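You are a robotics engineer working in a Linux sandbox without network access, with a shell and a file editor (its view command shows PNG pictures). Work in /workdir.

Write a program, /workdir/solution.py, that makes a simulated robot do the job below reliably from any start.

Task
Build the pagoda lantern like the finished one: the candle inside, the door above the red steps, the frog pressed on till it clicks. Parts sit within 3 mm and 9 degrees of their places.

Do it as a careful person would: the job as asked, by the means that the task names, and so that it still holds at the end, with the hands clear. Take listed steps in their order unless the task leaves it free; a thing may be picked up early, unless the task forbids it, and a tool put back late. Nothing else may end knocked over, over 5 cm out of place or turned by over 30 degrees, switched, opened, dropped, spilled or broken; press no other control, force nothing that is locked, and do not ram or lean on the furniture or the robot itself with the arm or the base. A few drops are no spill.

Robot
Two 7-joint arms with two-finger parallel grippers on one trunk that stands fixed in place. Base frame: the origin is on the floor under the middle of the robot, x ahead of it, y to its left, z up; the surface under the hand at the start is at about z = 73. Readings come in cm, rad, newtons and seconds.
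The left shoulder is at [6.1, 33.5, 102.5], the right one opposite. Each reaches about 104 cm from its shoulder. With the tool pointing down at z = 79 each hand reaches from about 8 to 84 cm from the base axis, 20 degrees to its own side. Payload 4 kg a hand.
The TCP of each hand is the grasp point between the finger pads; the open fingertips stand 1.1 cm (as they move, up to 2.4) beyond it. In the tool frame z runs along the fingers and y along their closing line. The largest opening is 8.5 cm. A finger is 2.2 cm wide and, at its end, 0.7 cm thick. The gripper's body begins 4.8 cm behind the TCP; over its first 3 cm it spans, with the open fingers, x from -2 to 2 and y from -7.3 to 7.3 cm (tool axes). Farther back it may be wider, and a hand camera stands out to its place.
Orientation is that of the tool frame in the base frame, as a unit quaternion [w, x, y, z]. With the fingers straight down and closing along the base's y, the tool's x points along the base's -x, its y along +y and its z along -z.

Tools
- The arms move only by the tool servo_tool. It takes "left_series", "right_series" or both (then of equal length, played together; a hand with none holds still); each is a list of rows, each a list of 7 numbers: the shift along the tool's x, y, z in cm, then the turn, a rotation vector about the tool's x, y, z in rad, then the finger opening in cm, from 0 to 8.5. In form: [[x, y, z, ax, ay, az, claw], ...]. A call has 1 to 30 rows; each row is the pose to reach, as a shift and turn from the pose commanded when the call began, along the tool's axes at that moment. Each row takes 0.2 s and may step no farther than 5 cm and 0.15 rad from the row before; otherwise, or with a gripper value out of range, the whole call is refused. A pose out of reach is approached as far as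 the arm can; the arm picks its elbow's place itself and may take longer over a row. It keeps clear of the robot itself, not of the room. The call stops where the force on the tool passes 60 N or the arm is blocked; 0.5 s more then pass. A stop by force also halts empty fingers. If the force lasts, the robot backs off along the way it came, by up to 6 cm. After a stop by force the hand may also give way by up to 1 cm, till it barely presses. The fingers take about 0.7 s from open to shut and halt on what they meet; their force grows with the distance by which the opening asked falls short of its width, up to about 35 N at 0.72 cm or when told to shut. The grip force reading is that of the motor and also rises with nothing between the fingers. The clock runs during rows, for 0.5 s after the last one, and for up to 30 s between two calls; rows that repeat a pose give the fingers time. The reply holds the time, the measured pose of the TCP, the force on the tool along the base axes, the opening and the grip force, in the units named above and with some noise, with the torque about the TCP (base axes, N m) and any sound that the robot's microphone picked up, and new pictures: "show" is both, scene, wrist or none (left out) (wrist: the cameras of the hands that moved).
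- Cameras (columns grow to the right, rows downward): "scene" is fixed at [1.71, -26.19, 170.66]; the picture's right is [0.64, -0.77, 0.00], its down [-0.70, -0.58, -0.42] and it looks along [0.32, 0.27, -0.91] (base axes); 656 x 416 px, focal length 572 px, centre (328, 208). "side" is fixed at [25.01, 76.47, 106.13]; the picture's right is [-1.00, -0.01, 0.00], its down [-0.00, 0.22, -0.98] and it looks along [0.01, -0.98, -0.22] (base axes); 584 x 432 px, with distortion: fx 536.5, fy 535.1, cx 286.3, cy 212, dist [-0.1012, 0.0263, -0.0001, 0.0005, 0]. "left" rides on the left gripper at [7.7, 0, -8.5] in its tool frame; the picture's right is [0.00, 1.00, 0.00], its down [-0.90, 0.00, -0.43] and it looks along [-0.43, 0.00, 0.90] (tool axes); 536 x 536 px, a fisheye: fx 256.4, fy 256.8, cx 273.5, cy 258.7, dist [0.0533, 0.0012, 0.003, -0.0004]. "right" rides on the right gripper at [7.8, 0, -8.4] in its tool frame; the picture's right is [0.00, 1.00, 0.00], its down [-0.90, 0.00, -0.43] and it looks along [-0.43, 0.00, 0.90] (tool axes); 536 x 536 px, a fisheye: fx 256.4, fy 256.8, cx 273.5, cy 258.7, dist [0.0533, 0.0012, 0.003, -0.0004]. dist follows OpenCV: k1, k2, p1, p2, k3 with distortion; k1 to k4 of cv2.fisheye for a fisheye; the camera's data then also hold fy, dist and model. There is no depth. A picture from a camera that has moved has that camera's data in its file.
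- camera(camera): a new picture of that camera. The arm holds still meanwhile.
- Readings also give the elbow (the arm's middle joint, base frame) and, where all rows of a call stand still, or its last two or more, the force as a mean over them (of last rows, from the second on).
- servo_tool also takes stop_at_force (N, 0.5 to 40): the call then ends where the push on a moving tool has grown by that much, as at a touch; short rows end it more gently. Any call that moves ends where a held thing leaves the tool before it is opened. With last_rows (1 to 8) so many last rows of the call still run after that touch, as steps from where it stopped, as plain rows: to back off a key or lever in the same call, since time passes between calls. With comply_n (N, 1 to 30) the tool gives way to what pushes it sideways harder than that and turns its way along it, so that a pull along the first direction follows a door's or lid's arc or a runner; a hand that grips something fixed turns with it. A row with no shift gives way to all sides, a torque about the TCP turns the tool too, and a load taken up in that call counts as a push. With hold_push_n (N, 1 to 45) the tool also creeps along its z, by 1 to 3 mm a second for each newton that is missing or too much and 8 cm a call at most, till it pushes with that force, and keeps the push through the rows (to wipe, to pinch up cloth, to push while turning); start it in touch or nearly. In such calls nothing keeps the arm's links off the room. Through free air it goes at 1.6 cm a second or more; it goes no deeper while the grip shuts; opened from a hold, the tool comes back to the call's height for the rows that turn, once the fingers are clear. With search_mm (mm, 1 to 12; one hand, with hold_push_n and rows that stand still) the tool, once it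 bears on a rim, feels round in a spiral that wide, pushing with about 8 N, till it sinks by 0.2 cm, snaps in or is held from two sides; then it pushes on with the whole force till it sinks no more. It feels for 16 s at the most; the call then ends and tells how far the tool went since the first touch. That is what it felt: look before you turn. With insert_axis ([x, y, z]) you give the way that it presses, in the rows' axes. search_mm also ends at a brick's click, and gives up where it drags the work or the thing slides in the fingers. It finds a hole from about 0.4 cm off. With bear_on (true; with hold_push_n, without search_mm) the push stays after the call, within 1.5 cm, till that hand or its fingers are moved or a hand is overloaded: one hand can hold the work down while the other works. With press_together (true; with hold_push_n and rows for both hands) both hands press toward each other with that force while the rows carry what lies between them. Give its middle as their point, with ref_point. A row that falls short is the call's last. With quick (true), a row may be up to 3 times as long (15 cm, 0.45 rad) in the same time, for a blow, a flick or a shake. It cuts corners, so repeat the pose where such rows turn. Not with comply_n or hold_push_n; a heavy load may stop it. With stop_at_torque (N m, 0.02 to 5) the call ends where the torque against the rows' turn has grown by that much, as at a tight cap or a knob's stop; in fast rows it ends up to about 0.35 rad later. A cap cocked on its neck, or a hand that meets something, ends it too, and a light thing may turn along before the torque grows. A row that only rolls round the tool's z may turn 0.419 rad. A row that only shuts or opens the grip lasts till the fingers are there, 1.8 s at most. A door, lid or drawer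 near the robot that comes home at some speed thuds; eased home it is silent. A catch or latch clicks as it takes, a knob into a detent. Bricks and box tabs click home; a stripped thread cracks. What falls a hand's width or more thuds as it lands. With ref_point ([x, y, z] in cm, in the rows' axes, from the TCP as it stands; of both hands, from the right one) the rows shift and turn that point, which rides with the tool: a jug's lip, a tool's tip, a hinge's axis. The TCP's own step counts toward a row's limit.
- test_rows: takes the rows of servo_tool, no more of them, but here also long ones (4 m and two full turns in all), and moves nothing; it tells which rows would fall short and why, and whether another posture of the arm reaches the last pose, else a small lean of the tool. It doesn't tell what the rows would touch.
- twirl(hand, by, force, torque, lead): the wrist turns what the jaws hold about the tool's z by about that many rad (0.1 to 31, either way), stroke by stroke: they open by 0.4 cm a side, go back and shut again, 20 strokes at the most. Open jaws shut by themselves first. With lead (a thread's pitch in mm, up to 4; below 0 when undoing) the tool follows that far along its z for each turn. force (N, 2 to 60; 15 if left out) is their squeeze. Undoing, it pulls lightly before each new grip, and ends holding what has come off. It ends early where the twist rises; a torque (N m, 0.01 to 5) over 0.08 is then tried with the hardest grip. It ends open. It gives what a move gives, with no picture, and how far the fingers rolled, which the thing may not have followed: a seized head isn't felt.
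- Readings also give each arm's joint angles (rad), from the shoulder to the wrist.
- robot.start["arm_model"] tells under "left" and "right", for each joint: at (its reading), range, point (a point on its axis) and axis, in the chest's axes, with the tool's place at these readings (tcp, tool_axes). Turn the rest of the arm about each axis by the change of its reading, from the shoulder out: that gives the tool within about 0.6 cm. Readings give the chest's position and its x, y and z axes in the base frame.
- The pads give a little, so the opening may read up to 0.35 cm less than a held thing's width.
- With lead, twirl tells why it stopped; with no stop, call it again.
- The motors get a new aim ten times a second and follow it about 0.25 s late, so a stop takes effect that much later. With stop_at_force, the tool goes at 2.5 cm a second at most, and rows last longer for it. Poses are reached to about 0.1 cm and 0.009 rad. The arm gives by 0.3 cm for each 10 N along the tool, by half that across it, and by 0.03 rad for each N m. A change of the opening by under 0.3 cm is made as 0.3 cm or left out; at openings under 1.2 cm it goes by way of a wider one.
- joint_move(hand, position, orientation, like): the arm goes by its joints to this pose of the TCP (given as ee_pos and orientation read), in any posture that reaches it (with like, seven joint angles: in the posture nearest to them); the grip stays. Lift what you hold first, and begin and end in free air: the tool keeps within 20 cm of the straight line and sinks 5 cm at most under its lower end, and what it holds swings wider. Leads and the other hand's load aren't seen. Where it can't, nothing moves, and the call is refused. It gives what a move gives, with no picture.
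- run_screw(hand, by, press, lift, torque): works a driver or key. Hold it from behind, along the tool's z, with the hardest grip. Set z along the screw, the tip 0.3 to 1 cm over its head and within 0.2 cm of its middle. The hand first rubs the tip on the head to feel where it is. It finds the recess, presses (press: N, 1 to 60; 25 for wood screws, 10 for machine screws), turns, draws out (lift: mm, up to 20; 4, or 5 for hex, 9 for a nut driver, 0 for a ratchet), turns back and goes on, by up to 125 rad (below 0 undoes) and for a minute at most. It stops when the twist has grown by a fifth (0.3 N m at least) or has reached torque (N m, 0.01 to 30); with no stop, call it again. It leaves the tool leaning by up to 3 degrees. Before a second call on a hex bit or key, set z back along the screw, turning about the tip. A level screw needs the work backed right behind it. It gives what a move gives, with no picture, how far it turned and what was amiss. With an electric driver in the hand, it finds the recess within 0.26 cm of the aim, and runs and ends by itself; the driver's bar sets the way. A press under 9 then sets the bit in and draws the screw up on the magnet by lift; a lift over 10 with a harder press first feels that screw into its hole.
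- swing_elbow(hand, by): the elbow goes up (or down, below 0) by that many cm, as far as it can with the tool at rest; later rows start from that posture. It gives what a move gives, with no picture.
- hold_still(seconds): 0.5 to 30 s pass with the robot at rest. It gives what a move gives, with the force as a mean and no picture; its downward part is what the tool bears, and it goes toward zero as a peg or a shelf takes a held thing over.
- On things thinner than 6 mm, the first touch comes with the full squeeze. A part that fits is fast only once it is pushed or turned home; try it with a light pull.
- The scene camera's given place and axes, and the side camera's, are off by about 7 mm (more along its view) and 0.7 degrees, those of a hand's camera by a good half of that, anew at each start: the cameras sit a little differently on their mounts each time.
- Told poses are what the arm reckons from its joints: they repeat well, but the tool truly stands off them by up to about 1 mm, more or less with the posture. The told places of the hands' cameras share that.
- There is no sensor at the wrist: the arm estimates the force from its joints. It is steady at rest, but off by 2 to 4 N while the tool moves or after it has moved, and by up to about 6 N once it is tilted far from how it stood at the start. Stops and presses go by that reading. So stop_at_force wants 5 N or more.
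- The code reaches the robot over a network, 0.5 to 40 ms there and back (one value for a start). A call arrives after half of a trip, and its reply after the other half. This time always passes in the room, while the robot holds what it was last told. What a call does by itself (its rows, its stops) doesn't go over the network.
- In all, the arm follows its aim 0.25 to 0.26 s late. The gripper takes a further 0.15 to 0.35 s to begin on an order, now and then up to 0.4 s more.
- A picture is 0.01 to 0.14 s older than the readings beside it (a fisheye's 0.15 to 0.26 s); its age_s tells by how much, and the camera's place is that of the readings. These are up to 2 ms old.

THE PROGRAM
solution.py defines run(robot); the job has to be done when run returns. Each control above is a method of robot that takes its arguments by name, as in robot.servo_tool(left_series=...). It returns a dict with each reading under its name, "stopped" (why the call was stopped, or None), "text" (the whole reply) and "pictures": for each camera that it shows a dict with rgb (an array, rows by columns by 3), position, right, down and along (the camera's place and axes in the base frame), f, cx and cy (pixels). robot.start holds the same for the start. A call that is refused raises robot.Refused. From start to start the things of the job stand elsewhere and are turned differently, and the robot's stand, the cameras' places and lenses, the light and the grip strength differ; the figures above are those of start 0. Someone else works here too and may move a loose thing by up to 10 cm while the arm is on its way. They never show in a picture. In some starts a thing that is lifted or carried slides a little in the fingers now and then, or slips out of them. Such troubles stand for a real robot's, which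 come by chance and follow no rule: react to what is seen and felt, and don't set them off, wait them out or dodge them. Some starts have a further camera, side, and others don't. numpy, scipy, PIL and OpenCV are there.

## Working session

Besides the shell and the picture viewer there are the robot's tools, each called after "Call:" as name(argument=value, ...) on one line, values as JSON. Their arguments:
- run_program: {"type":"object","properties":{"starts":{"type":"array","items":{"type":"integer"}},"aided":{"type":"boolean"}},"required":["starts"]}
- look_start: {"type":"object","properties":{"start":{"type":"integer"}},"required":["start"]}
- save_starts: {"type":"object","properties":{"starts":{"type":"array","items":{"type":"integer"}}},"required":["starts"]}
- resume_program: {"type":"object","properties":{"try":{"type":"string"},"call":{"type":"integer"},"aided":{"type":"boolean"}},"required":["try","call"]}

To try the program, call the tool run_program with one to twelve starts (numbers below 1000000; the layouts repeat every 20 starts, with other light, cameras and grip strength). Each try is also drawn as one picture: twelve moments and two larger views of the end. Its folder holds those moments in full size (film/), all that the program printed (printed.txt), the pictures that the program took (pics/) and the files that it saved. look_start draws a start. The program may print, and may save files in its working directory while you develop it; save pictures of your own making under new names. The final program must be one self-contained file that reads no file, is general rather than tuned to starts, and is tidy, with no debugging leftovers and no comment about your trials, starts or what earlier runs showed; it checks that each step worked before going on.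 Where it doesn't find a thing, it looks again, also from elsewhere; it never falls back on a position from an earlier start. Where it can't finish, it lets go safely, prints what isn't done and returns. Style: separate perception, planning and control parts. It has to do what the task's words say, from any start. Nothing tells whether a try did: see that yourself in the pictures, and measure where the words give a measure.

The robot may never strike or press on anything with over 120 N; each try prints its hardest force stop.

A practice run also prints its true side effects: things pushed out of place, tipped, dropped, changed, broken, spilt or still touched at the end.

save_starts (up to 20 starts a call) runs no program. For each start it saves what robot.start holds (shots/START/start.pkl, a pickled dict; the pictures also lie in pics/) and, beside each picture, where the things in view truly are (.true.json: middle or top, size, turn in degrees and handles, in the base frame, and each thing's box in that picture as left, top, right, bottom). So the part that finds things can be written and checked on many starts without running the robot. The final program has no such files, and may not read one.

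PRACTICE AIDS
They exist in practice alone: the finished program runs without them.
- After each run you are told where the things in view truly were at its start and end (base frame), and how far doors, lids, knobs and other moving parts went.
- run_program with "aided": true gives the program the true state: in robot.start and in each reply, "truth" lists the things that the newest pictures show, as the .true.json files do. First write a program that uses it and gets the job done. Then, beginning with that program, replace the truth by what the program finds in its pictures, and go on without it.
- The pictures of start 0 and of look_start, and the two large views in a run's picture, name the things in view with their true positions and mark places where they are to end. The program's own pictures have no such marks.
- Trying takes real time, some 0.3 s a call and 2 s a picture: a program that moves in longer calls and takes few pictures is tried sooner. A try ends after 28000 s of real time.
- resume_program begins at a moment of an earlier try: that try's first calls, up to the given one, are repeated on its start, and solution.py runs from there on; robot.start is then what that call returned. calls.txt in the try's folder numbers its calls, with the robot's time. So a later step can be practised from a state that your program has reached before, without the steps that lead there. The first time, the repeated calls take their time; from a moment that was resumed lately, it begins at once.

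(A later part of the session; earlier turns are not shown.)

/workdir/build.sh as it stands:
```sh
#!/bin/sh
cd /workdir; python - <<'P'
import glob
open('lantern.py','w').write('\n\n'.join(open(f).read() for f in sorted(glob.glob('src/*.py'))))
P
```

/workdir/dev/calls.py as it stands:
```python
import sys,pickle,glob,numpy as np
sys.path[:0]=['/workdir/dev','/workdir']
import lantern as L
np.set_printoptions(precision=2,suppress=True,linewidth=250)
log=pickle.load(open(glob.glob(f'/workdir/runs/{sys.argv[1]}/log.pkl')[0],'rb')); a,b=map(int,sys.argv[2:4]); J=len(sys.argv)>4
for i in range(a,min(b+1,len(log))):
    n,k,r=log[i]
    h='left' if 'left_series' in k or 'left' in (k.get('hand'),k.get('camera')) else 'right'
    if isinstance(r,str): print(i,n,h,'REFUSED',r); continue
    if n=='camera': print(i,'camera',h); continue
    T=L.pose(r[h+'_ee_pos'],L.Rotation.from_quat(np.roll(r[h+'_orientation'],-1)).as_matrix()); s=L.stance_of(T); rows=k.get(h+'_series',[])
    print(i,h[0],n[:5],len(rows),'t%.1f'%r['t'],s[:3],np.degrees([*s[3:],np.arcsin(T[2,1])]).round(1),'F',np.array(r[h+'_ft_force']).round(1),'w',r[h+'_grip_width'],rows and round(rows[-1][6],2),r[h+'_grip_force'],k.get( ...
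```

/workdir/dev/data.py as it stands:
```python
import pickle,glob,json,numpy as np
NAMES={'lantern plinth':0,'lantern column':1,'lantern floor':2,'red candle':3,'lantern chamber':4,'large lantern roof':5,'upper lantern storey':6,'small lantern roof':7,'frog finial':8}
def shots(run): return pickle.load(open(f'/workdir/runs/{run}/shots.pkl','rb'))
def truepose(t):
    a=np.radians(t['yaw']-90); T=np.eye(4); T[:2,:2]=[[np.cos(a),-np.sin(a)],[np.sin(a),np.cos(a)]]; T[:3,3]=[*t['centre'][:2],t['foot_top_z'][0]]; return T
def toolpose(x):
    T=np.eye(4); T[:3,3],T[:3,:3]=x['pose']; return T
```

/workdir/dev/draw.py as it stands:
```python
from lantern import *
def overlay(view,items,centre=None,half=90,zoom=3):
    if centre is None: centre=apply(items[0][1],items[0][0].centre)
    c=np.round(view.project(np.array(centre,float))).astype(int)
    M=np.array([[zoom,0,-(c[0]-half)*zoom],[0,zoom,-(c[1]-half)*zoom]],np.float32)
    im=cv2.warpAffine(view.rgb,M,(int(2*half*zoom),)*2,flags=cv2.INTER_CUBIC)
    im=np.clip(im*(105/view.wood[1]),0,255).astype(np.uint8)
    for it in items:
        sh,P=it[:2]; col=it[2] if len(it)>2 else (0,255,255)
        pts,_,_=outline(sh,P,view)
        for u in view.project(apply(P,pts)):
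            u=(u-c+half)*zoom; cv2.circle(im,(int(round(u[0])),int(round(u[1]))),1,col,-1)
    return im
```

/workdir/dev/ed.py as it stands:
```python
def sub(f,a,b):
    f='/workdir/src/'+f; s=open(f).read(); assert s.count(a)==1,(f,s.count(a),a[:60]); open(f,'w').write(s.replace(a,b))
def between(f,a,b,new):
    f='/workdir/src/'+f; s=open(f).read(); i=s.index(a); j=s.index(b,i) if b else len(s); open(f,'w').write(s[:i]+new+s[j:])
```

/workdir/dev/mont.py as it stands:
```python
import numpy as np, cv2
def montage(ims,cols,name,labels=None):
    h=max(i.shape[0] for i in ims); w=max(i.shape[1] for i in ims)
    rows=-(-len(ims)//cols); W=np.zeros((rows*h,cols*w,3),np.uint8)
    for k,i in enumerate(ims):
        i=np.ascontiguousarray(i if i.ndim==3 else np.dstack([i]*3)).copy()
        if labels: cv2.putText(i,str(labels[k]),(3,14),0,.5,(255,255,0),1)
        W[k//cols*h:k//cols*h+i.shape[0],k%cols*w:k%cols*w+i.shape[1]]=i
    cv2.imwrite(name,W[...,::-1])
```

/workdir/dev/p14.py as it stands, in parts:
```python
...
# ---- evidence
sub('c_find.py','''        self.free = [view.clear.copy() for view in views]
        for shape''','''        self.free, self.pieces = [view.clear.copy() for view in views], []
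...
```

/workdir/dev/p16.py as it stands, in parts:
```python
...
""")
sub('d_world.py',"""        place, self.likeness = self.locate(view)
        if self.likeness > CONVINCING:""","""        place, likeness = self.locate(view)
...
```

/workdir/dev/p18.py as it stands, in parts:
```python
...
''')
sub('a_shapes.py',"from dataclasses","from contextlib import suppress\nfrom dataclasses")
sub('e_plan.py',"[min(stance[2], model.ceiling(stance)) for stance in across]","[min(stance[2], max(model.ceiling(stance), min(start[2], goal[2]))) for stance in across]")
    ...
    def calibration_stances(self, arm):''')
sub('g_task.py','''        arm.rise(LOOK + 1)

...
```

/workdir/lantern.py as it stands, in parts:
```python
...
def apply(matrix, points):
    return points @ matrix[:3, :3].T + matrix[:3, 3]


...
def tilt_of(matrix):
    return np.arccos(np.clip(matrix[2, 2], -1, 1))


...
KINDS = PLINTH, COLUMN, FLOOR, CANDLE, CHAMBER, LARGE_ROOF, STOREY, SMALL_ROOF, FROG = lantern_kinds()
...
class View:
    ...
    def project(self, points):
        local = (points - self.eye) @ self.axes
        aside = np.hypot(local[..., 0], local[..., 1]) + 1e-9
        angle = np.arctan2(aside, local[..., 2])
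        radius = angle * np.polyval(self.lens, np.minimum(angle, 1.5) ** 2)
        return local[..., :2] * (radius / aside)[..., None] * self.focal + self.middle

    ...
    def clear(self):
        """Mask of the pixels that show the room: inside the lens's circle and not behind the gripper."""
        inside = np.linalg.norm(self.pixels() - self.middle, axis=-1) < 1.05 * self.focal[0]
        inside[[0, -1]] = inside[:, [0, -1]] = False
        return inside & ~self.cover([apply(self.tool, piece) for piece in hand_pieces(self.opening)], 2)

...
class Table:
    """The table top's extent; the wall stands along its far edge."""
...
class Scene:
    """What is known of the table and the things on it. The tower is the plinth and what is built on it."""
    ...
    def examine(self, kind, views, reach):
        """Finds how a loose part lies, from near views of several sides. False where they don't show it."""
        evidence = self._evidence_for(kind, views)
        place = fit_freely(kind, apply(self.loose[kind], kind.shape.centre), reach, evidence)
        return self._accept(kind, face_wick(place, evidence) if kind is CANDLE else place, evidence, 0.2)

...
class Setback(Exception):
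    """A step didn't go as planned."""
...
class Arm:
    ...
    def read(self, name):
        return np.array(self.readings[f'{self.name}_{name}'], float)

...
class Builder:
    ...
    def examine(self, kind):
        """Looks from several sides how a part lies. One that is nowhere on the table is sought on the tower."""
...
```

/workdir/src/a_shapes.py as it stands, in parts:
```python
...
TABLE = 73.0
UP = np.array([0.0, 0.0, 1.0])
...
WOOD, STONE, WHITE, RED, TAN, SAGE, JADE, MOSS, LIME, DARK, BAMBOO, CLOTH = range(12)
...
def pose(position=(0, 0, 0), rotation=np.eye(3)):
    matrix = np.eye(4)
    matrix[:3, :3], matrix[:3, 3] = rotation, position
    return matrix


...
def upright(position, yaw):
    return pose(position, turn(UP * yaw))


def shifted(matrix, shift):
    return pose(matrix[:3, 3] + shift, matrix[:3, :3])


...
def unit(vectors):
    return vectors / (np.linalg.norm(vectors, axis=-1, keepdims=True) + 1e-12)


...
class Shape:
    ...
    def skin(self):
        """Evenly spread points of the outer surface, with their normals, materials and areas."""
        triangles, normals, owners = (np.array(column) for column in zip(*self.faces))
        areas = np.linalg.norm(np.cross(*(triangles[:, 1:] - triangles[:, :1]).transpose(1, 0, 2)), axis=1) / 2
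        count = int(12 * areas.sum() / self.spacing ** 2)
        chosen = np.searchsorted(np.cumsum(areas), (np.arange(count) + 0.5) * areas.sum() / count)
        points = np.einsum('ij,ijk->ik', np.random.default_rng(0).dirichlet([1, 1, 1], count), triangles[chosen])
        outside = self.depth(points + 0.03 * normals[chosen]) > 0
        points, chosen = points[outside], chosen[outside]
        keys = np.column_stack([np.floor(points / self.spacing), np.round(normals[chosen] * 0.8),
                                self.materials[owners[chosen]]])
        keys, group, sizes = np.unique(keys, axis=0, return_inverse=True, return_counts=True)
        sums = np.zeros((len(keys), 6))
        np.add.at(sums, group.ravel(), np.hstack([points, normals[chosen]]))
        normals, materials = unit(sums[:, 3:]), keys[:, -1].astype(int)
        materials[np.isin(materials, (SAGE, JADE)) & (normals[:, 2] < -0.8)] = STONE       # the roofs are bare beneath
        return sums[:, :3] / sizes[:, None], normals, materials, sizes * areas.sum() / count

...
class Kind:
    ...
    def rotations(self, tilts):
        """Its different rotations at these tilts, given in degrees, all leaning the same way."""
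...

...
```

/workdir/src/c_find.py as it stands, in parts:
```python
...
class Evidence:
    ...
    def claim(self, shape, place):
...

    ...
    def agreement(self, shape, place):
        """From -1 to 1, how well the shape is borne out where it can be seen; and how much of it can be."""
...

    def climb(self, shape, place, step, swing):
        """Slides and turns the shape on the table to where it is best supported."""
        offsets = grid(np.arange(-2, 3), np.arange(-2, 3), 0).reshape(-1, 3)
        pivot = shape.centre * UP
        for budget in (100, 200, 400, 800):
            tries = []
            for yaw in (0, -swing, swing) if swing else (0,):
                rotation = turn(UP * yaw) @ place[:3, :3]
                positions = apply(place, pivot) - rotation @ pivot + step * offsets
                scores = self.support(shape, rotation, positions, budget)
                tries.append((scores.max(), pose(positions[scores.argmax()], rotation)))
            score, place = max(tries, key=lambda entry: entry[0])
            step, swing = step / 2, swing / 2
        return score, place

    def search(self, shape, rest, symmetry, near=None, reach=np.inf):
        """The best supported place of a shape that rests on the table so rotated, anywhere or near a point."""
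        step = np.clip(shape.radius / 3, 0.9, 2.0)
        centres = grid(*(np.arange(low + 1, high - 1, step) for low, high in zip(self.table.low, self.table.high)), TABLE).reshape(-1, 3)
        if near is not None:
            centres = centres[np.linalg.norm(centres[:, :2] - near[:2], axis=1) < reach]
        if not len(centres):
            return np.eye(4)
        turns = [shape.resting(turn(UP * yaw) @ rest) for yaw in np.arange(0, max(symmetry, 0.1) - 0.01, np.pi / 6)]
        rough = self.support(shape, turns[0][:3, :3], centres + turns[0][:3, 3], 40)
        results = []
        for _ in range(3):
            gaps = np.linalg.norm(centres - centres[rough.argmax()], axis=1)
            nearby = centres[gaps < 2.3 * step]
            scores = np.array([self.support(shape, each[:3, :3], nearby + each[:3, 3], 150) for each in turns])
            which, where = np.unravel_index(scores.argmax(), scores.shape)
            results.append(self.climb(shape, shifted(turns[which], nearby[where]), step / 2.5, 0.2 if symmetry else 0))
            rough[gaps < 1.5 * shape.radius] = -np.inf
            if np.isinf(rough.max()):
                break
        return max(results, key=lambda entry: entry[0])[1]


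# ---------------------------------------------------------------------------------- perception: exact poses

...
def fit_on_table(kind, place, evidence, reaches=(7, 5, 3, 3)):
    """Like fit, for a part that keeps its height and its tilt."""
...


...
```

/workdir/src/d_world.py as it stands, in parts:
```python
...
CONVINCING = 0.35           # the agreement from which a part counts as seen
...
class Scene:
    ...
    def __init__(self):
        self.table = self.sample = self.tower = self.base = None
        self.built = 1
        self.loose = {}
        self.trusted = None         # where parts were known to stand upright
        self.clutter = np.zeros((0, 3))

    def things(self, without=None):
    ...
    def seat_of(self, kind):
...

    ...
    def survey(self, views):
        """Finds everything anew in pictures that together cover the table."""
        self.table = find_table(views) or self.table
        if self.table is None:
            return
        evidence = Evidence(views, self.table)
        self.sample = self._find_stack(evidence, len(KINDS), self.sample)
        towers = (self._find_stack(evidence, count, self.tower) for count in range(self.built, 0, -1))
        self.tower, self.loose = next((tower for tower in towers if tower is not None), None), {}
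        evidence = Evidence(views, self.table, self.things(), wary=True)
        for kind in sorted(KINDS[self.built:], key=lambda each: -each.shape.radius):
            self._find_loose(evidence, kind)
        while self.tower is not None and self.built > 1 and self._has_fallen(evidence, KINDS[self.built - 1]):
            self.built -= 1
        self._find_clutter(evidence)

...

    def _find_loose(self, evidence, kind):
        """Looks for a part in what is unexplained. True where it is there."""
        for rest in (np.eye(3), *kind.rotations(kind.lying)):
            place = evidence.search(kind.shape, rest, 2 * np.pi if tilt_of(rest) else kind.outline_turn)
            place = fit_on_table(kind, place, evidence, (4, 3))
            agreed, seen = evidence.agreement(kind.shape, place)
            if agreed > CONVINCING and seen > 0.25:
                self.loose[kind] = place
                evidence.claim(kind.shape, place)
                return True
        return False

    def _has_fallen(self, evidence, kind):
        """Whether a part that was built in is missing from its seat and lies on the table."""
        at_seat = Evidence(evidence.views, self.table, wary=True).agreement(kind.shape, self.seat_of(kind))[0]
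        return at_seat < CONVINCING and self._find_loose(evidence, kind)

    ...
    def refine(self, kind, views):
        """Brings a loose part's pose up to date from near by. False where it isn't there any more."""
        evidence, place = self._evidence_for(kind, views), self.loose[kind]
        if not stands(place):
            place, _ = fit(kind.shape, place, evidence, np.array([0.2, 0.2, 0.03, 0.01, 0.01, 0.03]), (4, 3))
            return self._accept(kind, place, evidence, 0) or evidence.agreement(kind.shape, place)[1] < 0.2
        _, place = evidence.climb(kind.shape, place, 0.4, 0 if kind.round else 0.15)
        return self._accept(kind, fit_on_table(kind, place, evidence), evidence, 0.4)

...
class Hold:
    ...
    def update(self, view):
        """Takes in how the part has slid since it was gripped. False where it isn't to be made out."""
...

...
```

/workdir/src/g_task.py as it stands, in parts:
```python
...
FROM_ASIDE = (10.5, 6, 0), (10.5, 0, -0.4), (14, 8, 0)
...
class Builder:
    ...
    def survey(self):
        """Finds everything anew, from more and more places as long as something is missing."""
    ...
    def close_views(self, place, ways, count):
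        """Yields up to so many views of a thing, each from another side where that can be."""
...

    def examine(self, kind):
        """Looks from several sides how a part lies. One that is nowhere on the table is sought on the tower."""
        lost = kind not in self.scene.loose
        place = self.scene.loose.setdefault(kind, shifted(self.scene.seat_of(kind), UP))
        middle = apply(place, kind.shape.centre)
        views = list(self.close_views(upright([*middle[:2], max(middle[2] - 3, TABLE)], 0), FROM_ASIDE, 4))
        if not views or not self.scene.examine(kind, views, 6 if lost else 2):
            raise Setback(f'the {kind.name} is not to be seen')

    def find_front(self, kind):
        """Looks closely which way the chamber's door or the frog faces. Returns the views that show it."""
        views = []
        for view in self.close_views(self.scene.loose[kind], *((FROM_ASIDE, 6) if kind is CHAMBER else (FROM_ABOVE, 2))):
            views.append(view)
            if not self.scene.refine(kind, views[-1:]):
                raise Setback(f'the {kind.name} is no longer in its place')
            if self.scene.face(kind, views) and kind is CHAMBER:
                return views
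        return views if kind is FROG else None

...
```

```bash
cd /workdir/dev; cat > exam.py <<'E'
import sys,pickle,glob,time; sys.path[:0]=['/workdir','/workdir/dev']
import lantern as L, rec, numpy as np
from data import NAMES
from draw import overlay
from mont import montage
TN={i:n for n,i in NAMES.items()}
_V={}
def views(run):
    if run not in _V: _V.clear(); _V[run]=rec.views(run,L)
    return _V[run]
def load(run,n):
    s=pickle.load(open(f'/workdir/runs/{run}/exam{n:03d}.pkl','rb')); V=views(run)
    vs=[V[i] for i in sorted(V) if i<=n][-s['count']:]
    sc=L.Scene(); sc.table=L.Table(*s['table']); sc.sample=s['sample']; sc.tower=s['tower']; sc.built=s['built']; sc.clutter=s['clutter']; sc.loose={L.KINDS[k]:p for k,p in s['loose'].items()}; sc.trusted={}
    return sc,L.KINDS[s['kind']],vs,s
if __name__=='__main__':
    ims=[]
    for a in sys.argv[1:]:
        run,n=a.split(':'); sc,k,vs,s=load(run,int(n)); t=s['truth'][TN[s['kind']]]; before=sc.loose[k]; t0=time.time()
        ok=sc.examine(k,vs,s['reach']); P=sc.loose[k]
        print(a,k.name,ok,L.apply(P,k.shape.centre)-t['centre'],round(np.degrees(L.tilt_of(P))),t['tilt'],t['centre'],round(time.time()-t0,1))
        ims+=[overlay(v,[(k.shape,P)],half=100,zoom=1.5) for v in vs]
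    montage(ims,4,'/workdir/pics/m.png')
E
python exam.py 020_start207:204 020_start207:250 020_start205:61 020_start202:305
```

```text
020_start207:204 large roof True [-0.36  0.04  2.61] 38 144 [51.3, 9.1, 75.2] 6.2
020_start207:250 large roof True [1.18 1.11 2.23] 28 144 [51.3, 9.1, 75.2] 6.0
020_start205:61 column True [-18.48  12.1   -1.05] 45 0 [43.0, 9.4, 75.7] 3.3
020_start202:305 frog True [-0.04 -0.11 -0.14] 120 120 [50.2, -10.3, 74.2] 4.5
```

View /workdir/pics/m.png

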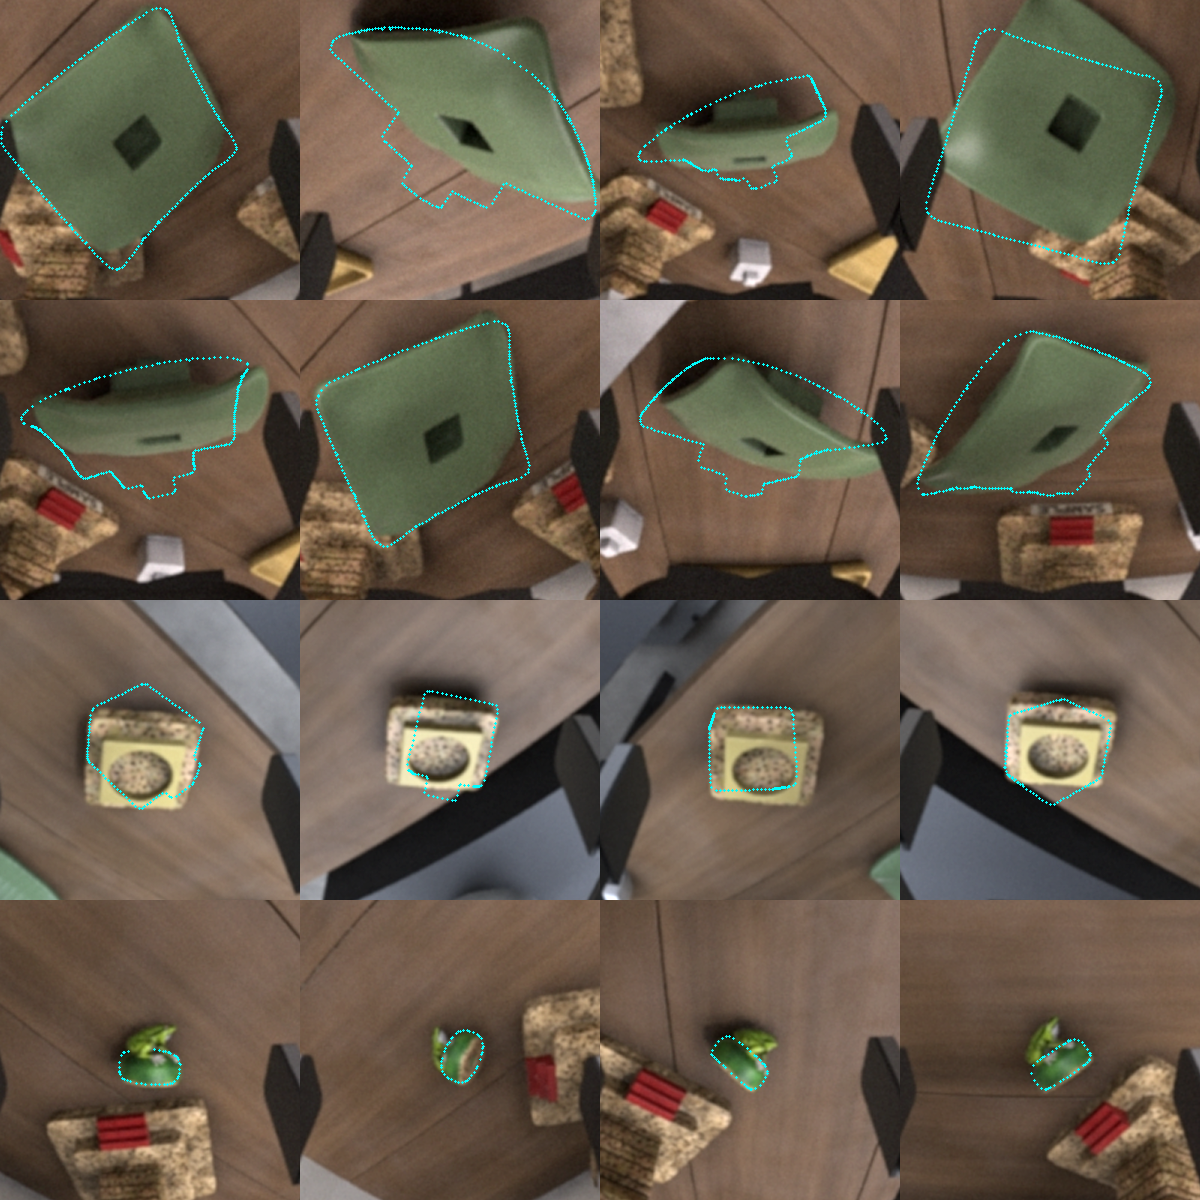

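```bash
cd /workdir/dev; cat > t206.py <<'E'
from exam import *
V=views('020_start206'); ims=[]
P=L.pose([50.9,5.7,72.6])
for i in [i for i in V if 299<i<=322]:
    ims.append(overlay(V[i],[(L.FROG.shape,P)],half=40,zoom=3.5))
montage(ims,4,'/workdir/pics/m.png')
E
python t206.py
```

```text
(no output)
```

View /workdir/pics/m.png

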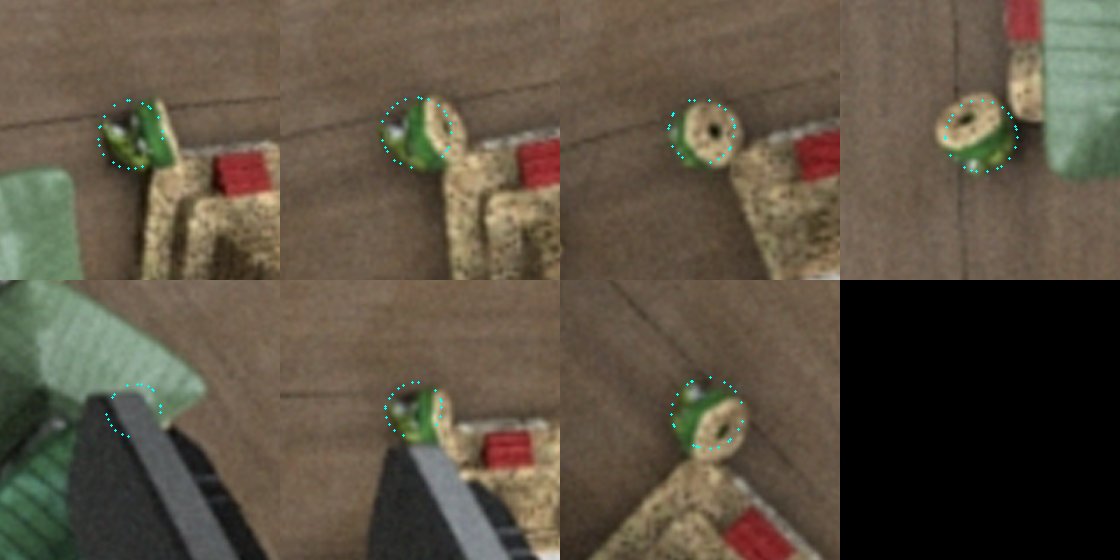

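```bash
cd /workdir/dev; cat > under.py <<'E'
from exam import *
from data import truepose
out=[]
for run in ['020_start216','020_start205','020_start203','019_start100','019_start108']:
    V=views(run)
    S=next(truepose(v.truth['finished pagoda lantern']) for v in V.values() if 'finished pagoda lantern' in v.truth)
    for i,v in V.items():
        p=L.apply(S,np.array([0,0,21.2])); d=p-v.eye; px=v.project(p)
        if d[2]>4 and np.linalg.norm(px-v.middle)<255 and 20<px.min() and px.max()<515: out.append((L.unit(d)[2],overlay(v,[(L.SMALL_ROOF.shape,S@L.pose(L.UP*21.2))],half=70,zoom=2)))
out.sort(key=lambda e:-e[0]); print([round(o[0],2) for o in out]); montage([o[1] for o in out[:4]],4,'/workdir/pics/m.png')
E
python under.py; grep -n "survey" ../runs/020_start205/log.txt
```

```text
[]
2:  9 survey 3 built 1 missing [] tipped []
4: 24 survey 3 built 1 missing [] tipped []
11: 45 survey 3 built 1 missing [] tipped [('floor', 90)]
20: 81 survey 3 built 1 missing [] tipped [('floor', 90)]
29:122 survey 3 built 1 missing [] tipped []
50:185 survey 3 built 2 missing [] tipped []
120:323 survey 3 built 7 missing [] tipped []Traceback (most recent call last):
  File "/workdir/dev/under.py", line 10, in <module>
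    out.sort(key=lambda e:-e[0]); print([round(o[0],2) for o in out]); montage([o[1] for o in out[:4]],4,'/workdir/pics/m.png')
                                                                       ~~~~~~~^^^^^^^^^^^^^^^^^^^^^^^^^^^^^^^^^^^^^^^^^^^^^^^^^
  File "/workdir/dev/mont.py", line 3, in montage
    h=max(i.shape[0] for i in ims); w=max(i.shape[1] for i in ims)
ValueError: max() iterable argument is empty
```

View /workdir/pics/m.png

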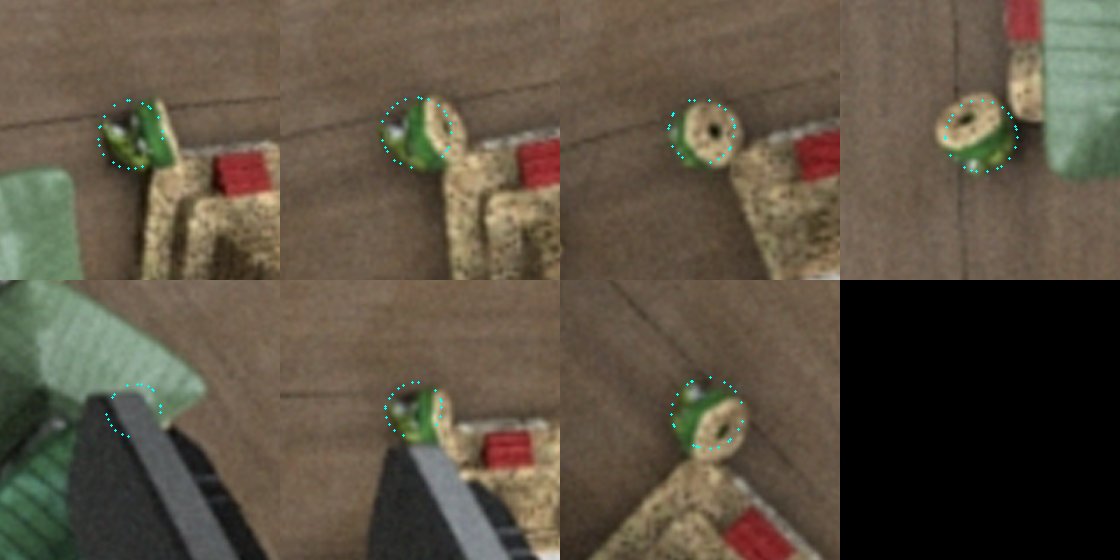

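```bash
cd /workdir/dev; cat > p19.py <<'E'
from ed import *
sub('a_shapes.py',"materials[np.isin(materials, (SAGE, JADE)) & (normals[:, 2] < -0.8)] = STONE       # the roofs are bare beneath","materials[np.isin(materials, (JADE, MOSS)) & (normals[:, 2] < -0.8)] = STONE       # these are bare beneath")
sub('a_shapes.py',"(105,)","(120,)")
sub('c_find.py',"""        return max(results, key=lambda entry: entry[0])[1]


# ---""","""        return max(results, key=partial(self.credit, shape))


# ---""")
sub('c_find.py',"step / 2.5, 0.2 if symmetry else 0))","step / 2.5, 0.2 if symmetry else 0))")
sub('c_find.py',"""            score, place = max(tries, key=lambda entry: entry[0])
            step, swing = step / 2, swing / 2
        return score, place
""","""            place = max(tries, key=lambda entry: entry[0])[1]
            step, swing = step / 2, swing / 2
        return place
""")
sub('c_find.py',"""    def climb(self, shape, place, step, swing):""",'''    def credit(self, shape, place):
        """The agreement, lowered where little of the shape can be seen."""
        agreed, seen = self.agreement(shape, place)
        return agreed * np.sqrt(seen)

    def climb(self, shape, place, step, swing):''')
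sub('d_world.py',"_, place = evidence.climb(","place = evidence.climb(")
between('d_world.py',"        for kind in sorted(KINDS[self.built:]","        while self.tower is not None","""        kinds = sorted(KINDS[self.built:], key=lambda each: -each.shape.radius)
        for kind in kinds:
            if kind in (self.trusted or ()):
                self._claim(evidence, kind, evidence.climb(kind.shape, self.trusted[kind], 0.3, 0))
        for kind in kinds:
            if kind not in self.loose:
                self._find_loose(evidence, kind)
""")
between('d_world.py',"    def _find_loose(self","    def _has_fallen",'''    def _claim(self, evidence, kind, place):
        """Takes a part to be at about this place, if the evidence bears that out."""
        place = fit_on_table(kind, place, evidence, (4, 3))
        agreed, seen = evidence.agreement(kind.shape, place)
        if agreed > CONVINCING and seen > 0.25:
            self.loose[kind] = place
            evidence.claim(kind.shape, place)
        return kind in self.loose

    def _find_loose(self, evidence, kind):
        """Looks for a part, standing or lying, in what is unexplained. True where it is there."""
        places = []
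        for rest in (np.eye(3), *kind.rotations(kind.lying)):
            places.append(evidence.search(kind.shape, rest, 2 * np.pi if tilt_of(rest) else kind.outline_turn))
            if self._claim(evidence, kind, places[-1]):
                return True
        self.hints[kind] = [place for place in [max(places, key=partial(evidence.credit, kind.shape))] if evidence.credit(kind.shape, place) > 0]
        return False

''')
sub('d_world.py',"""        self.clutter = np.zeros((0, 3))
""","""        self.hints = {}             # where parts that weren't found may be
        self.clutter = np.zeros((0, 3))
""")
between('g_task.py',"    def examine(self, kind):","    def find_front",'''    def examine(self, kind):
        """Looks from several sides how a part lies. A lost one is sought where it seemed to show, and on the tower."""
        scene = self.scene
        on_tower = [shifted(scene.seat_of(each), UP) for each in {kind, KINDS[scene.built - 1]}]
        for place, reach in [(scene.loose[kind], 2)] if kind in scene.loose else [(each, 6) for each in scene.hints[kind] + on_tower]:
            scene.loose[kind], middle = place, apply(place, kind.shape.centre)
            views = list(self.close_views(upright([*middle[:2], max(middle[2] - 3, TABLE)], 0), FROM_ASIDE, 4))
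            if views and scene.examine(kind, views, reach):
                return
        raise Setback(f'the {kind.name} is not to be seen')

''')
sub('g_task.py',"""        on_tower = [shifted(scene.seat_of(each), UP) for each in {kind, KINDS[scene.built - 1]}]
""","""        on_tower = [shifted(scene.seat_of(KINDS[scene.built]), UP)]
""")
E
python p19.py; ../build.sh; cat > survtest.py <<'E'
from exam import *
import re, importlib
if sys.argv[1].startswith('lantern'): L=importlib.import_module(sys.argv.pop(1))
for pat in sys.argv[1:]:
  for d in sorted(glob.glob(f'/workdir/runs/{pat}/log.txt')):
    run=d.split('/')[-2]; V=rec.views(run,L); seen=set()
    for n,k,b in re.findall(r'(\d+) survey (\d+) built (\d+)',open(d).read())[1:7]:
        n,k,b=int(n),int(k),int(b); ids=[i for i in sorted(V) if i<=n]
        ids=ids[:3] if n<30 and len(ids)==9 else ids[-k:]
        if k!=3: continue
        vs=[V[i] for i in ids]; truth={}
        for v in vs: truth.update(v.truth)
        sc=L.Scene(); sc.built=b; sc.survey(vs); bad=[]; ag=[]
        for kind in L.KINDS[b:]:
            t=truth.get(TN[L.KINDS.index(kind)])
            if kind not in sc.loose: bad.append((kind.name,'missing',t and t['tilt'],[np.linalg.norm(L.apply(h,kind.shape.centre)-t['centre']).round(1) for h in getattr(sc,'hints',{}).get(kind,[]) if t]))
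            elif t and np.linalg.norm(L.apply(sc.loose[kind],kind.shape.centre)[:2]-t['centre'][:2])>1.5: bad.append((kind.name,'off',np.linalg.norm(L.apply(sc.loose[kind],kind.shape.centre)[:2]-t['centre'][:2]).round(1),t['tilt']))
        print(run,n,bad or 'ok',flush=True)
        for v in vs: [v.__dict__.pop(x,None) for x in ('chances','tint')]
E
(python survtest.py '020*' > /tmp/o1 & python survtest.py '01[2459]*' > /tmp/o2; wait); grep -c ok /tmp/o1 /tmp/o2; grep -v ok /tmp/o1 /tmp/o2; python exam.py 020_start207:204 020_start207:250 020_start202:305 020_start202:348
```

```text
/tmp/o1:35
/tmp/o2:50
020_start207:204 large roof True [-1.04 -1.73  0.12] 145 144 [51.3, 9.1, 75.2] 6.0
020_start207:250 large roof True [-0.05  0.23  0.11] 144 144 [51.3, 9.1, 75.2] 5.9
020_start202:305 frog True [-0.01 -0.1  -0.15] 121 120 [50.2, -10.3, 74.2] 4.3
020_start202:348 frog True [ 0.09 -0.04  0.03] 7 0 [40.5, -5.7, 74.6] 4.5
```

View /workdir/pics/m.png

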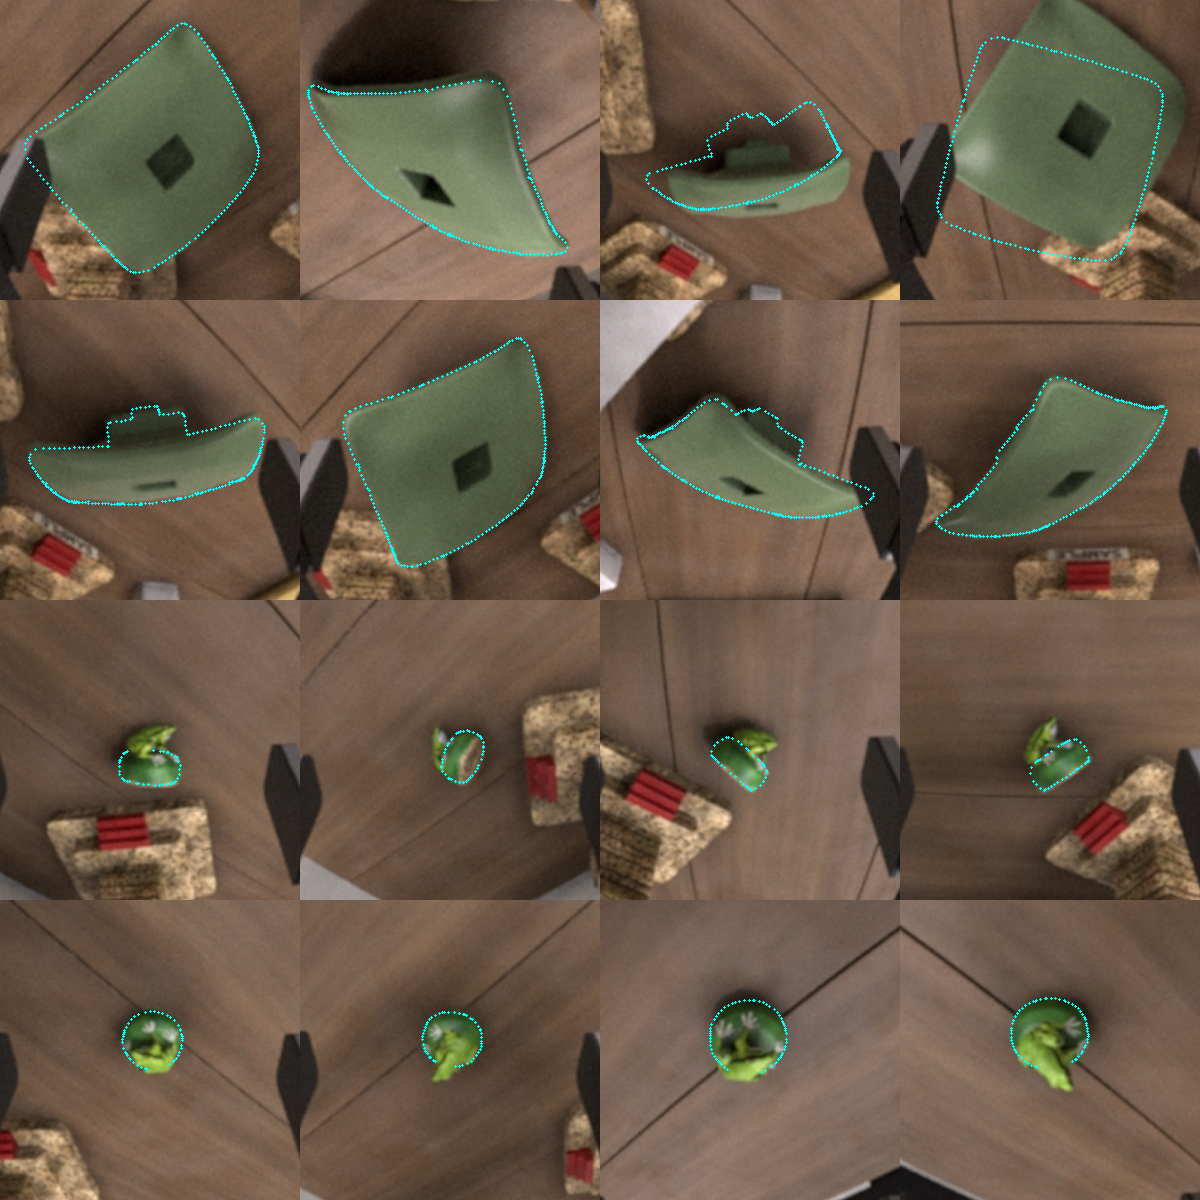

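```bash
cd /workdir/dev; python calls.py 020_start207 190 204; python - <<'E'
import pickle,sys,numpy as np
sys.path[:0]=['/workdir']; import lantern as L
log=pickle.load(open('/workdir/runs/020_start207/log.pkl','rb')); last=None
for i in range(190,205):
    n,k,r=log[i]
    if n=='camera': print(i,[ (t['centre'],t['yaw']) for t in r['truth'] if t['name']=='large lantern roof'])
    elif n=='servo_tool':
        if last is not None: print(i,'z',[round(float(L.apply(last,np.array(row[:3]))[2]),1) for row in k['right_series']])
        last=L.pose(r['right_ee_pos'],L.Rotation.from_quat(np.roll(r['right_orientation'],-1)).as_matrix())
E
```

```text
190 camera right
191 r servo 12 t291.7 [47.62 11.74 83.53] [-44.8   0.    0. ] F [0.8 0.8 0.4] w 8.52 8.5 0.0    
192 camera right
193 r servo 15 t295.3 [43.85 19.5  78.7 ] [-131.2  -11.     0.1] F [ 0.8  0.8 -1.2] w 8.52 8.5 0.0    
194 r servo 12 t298.2 [43.87 19.4  78.76] [140.8 -22.1  -0.1] F [-1.8  1.7 -0.5] w 8.52 8.5 0.0    
195 r servo 7 t300.2 [51.89  7.54 83.51] [134.9 -23.    0. ] F [-0.4  1.5  0.2] w 8.52 8.5 0.0    
196 camera right
197 r servo 20 t304.8 [39.9   7.56 78.33] [-133.5  -15.1   -0.1] F [ 0.7  0.2 -1.3] w 8.52 8.5 0.1    
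198 r servo 12 t307.7 [39.88  7.48 78.22] [-45.3  -8.   -0. ] F [1.2 0.7 0.4] w 8.52 8.5 0.0    
199 r servo 12 t310.7 [40.02  7.47 79.55] [43.1 -0.3  0. ] F [ 0.4  0.7 -0.6] w 8.52 8.5 0.0    
200 r servo 7 t312.6 [46.18  1.85 87.  ] [45. -0.  0.] F [ 0.3 -1.8 -0.9] w 8.52 8.5 0.1    
201 camera right
202 r servo 16 t316.5 [50.04  9.83 83.44] [-47.5  -0.2   0.2] F [-0.9  0.9 -0.4] w 8.52 8.5 0.0    
203 r servo 7 t318.4 [51.86 13.48 83.49] [-89.8  -0.1  -0.2] F [ 0.9 -0.3 -0.9] w 8.52 8.5 0.0    
204 camera right
190 [([50.4, 7.2, 75.2], -107.0)]
192 [([50.4, 7.2, 75.2], -107.0)]
193 z [81.6, 78.8, 78.5, 78.5, 78.5, 78.5, 78.5, 78.5, 78.6, 78.6, 78.6, 78.6, 78.6, 78.6, 78.6]
194 z [78.7, 78.7, 78.7, 78.7, 78.7, 78.8, 78.8, 78.8, 78.8, 78.8, 78.8, 78.8]
195 z [78.8, 79.2, 82.1, 84.6, 83.5, 83.5, 83.5]
196 [([50.4, 7.2, 75.2], -107.0)]
197 z [85.8, 88.0, 88.0, 89.0, 88.6, 86.9, 83.9, 81.1, 79.1, 78.4, 78.4, 78.4, 78.4, 78.4, 78.4, 78.4, 78.4, 78.4, 78.4, 78.4]
198 z [78.3, 78.5, 78.5, 78.5, 78.5, 78.3, 78.3, 78.3, 78.3, 78.2, 78.2, 78.2]
199 z [78.2, 78.2, 78.2, 78.2, 78.2, 78.2, 78.2, 78.1, 78.1, 78.1, 78.2, 79.5]
200 z [80.8, 83.8, 86.8, 88.7, 88.7, 87.0, 87.0]
201 [([51.3, 9.1, 75.2], -129.0)]
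202 z [89.5, 92.0, 92.0, 92.0, 91.8, 89.7, 87.6, 85.7, 84.9, 84.9, 84.9, 84.9, 84.2, 83.5, 83.5, 83.5]
203 z [83.5, 83.5, 83.5, 83.5, 83.5, 83.5, 83.5]
204 [([51.3, 9.1, 75.2], -129.0)]
```

```bash
cd /workdir && ls && wc -l src/*.py && cat build.sh && cat dev/wrapper.py && cat dev/hooks.json && cat dev/hooks.py && cat dev/ed.py
```

```text
__pycache__
build.sh
dev
lantern.py
lst.py
pics
runs
shots
solution.py
src
start0
t.py
t2.py
   258 src/a_shapes.py
   175 src/b_camera.py
   339 src/c_find.py
   257 src/d_world.py
   412 src/e_plan.py
   157 src/f_control.py
   399 src/g_task.py
  1997 total
#!/bin/sh
cd /workdir; python - <<'P'
import glob
open('lantern.py','w').write('\n\n'.join(open(f).read() for f in sorted(glob.glob('src/*.py'))))
P
import sys; sys.path[:0]=['/workdir/dev','/workdir']
import lantern, rec
def run(robot): rec.run(lantern, robot)
{"frog":[12,0],"drop":3,"kinds":[1,2,3,4,5,6,7,8],"share":[0.1,0.6],"tilt":[0,0.6,-0.6,0.8]}
"""Own faults, to exercise the recovery code (development only)."""
import numpy as np, json, os
def attach(L,R):
    cfg=json.load(open('/workdir/dev/hooks.json'))
    rng=np.random.default_rng(abs(int(sum(R.start['right_ee_pos'])*1000+R.start['pictures']['right']['f']*1e4)))
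    if not hasattr(L,'_h'): L._h=dict(carry=L.Builder.carry,seats=L.Planner.seats,face=L.face_frog)
    H=L._h; L.Builder.carry=H['carry']; L.Planner.seats=H['seats']
    if cfg.get('frog'):
        off=np.radians(rng.choice(cfg['frog']))
        def seats(p,g): return [(c,t@L.upright((0,0,0),off*(p.kind is L.FROG))) for c,t in H['seats'](p,g)]
        L.Planner.seats=seats; L.FROG_SYM=None
        nt=L.FROG.nearest_turn; L.FROG.nearest_turn=lambda yaw: off
        L.say('HOOK frog off',np.degrees(off))
    if cfg.get('drop'):
        todo={L.KINDS[i] for i in rng.choice(cfg['kinds'],cfg['drop'],replace=False)}
        def carry(b,tr):
            k=b.hold.kind
            if k not in todo or tr.target[2,3]<74: return H['carry'](b,tr)
            todo.discard(k); arm=b.holder; way=tr.way; start=arm.stance(way[0,3])
            lifted=np.array([*start[:2],max(way[0,2],start[2]+1),*start[3:]])
            n=max(2,int(len(way)*rng.uniform(*cfg['share']))); legs=[np.array([start,lifted]),np.vstack([lifted,way[1:n]])]
            arm.follow(legs,2.5)
            tilt=rng.choice(cfg['tilt'])
            if tilt:
                s=arm.stance(); s[2]+=3; arm.move(s); s[4]=tilt
                try: arm.move(s)
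                except L.Setback: pass
            L.print(f'HOOK drop {k.name} {arm.stance().round(1)}')
            arm.grip(b.hold.width+2); arm.robot.hold_still(seconds=.5); b.holder=b.hold=None
            raise L.Setback('dropped')
        L.Builder.carry=carry
def sub(f,a,b):
    f='/workdir/src/'+f; s=open(f).read(); assert s.count(a)==1,(f,s.count(a),a[:60]); open(f,'w').write(s.replace(a,b))
def between(f,a,b,new):
    f='/workdir/src/'+f; s=open(f).read(); i=s.index(a); j=s.index(b,i) if b else len(s); open(f,'w').write(s[:i]+new+s[j:])
```

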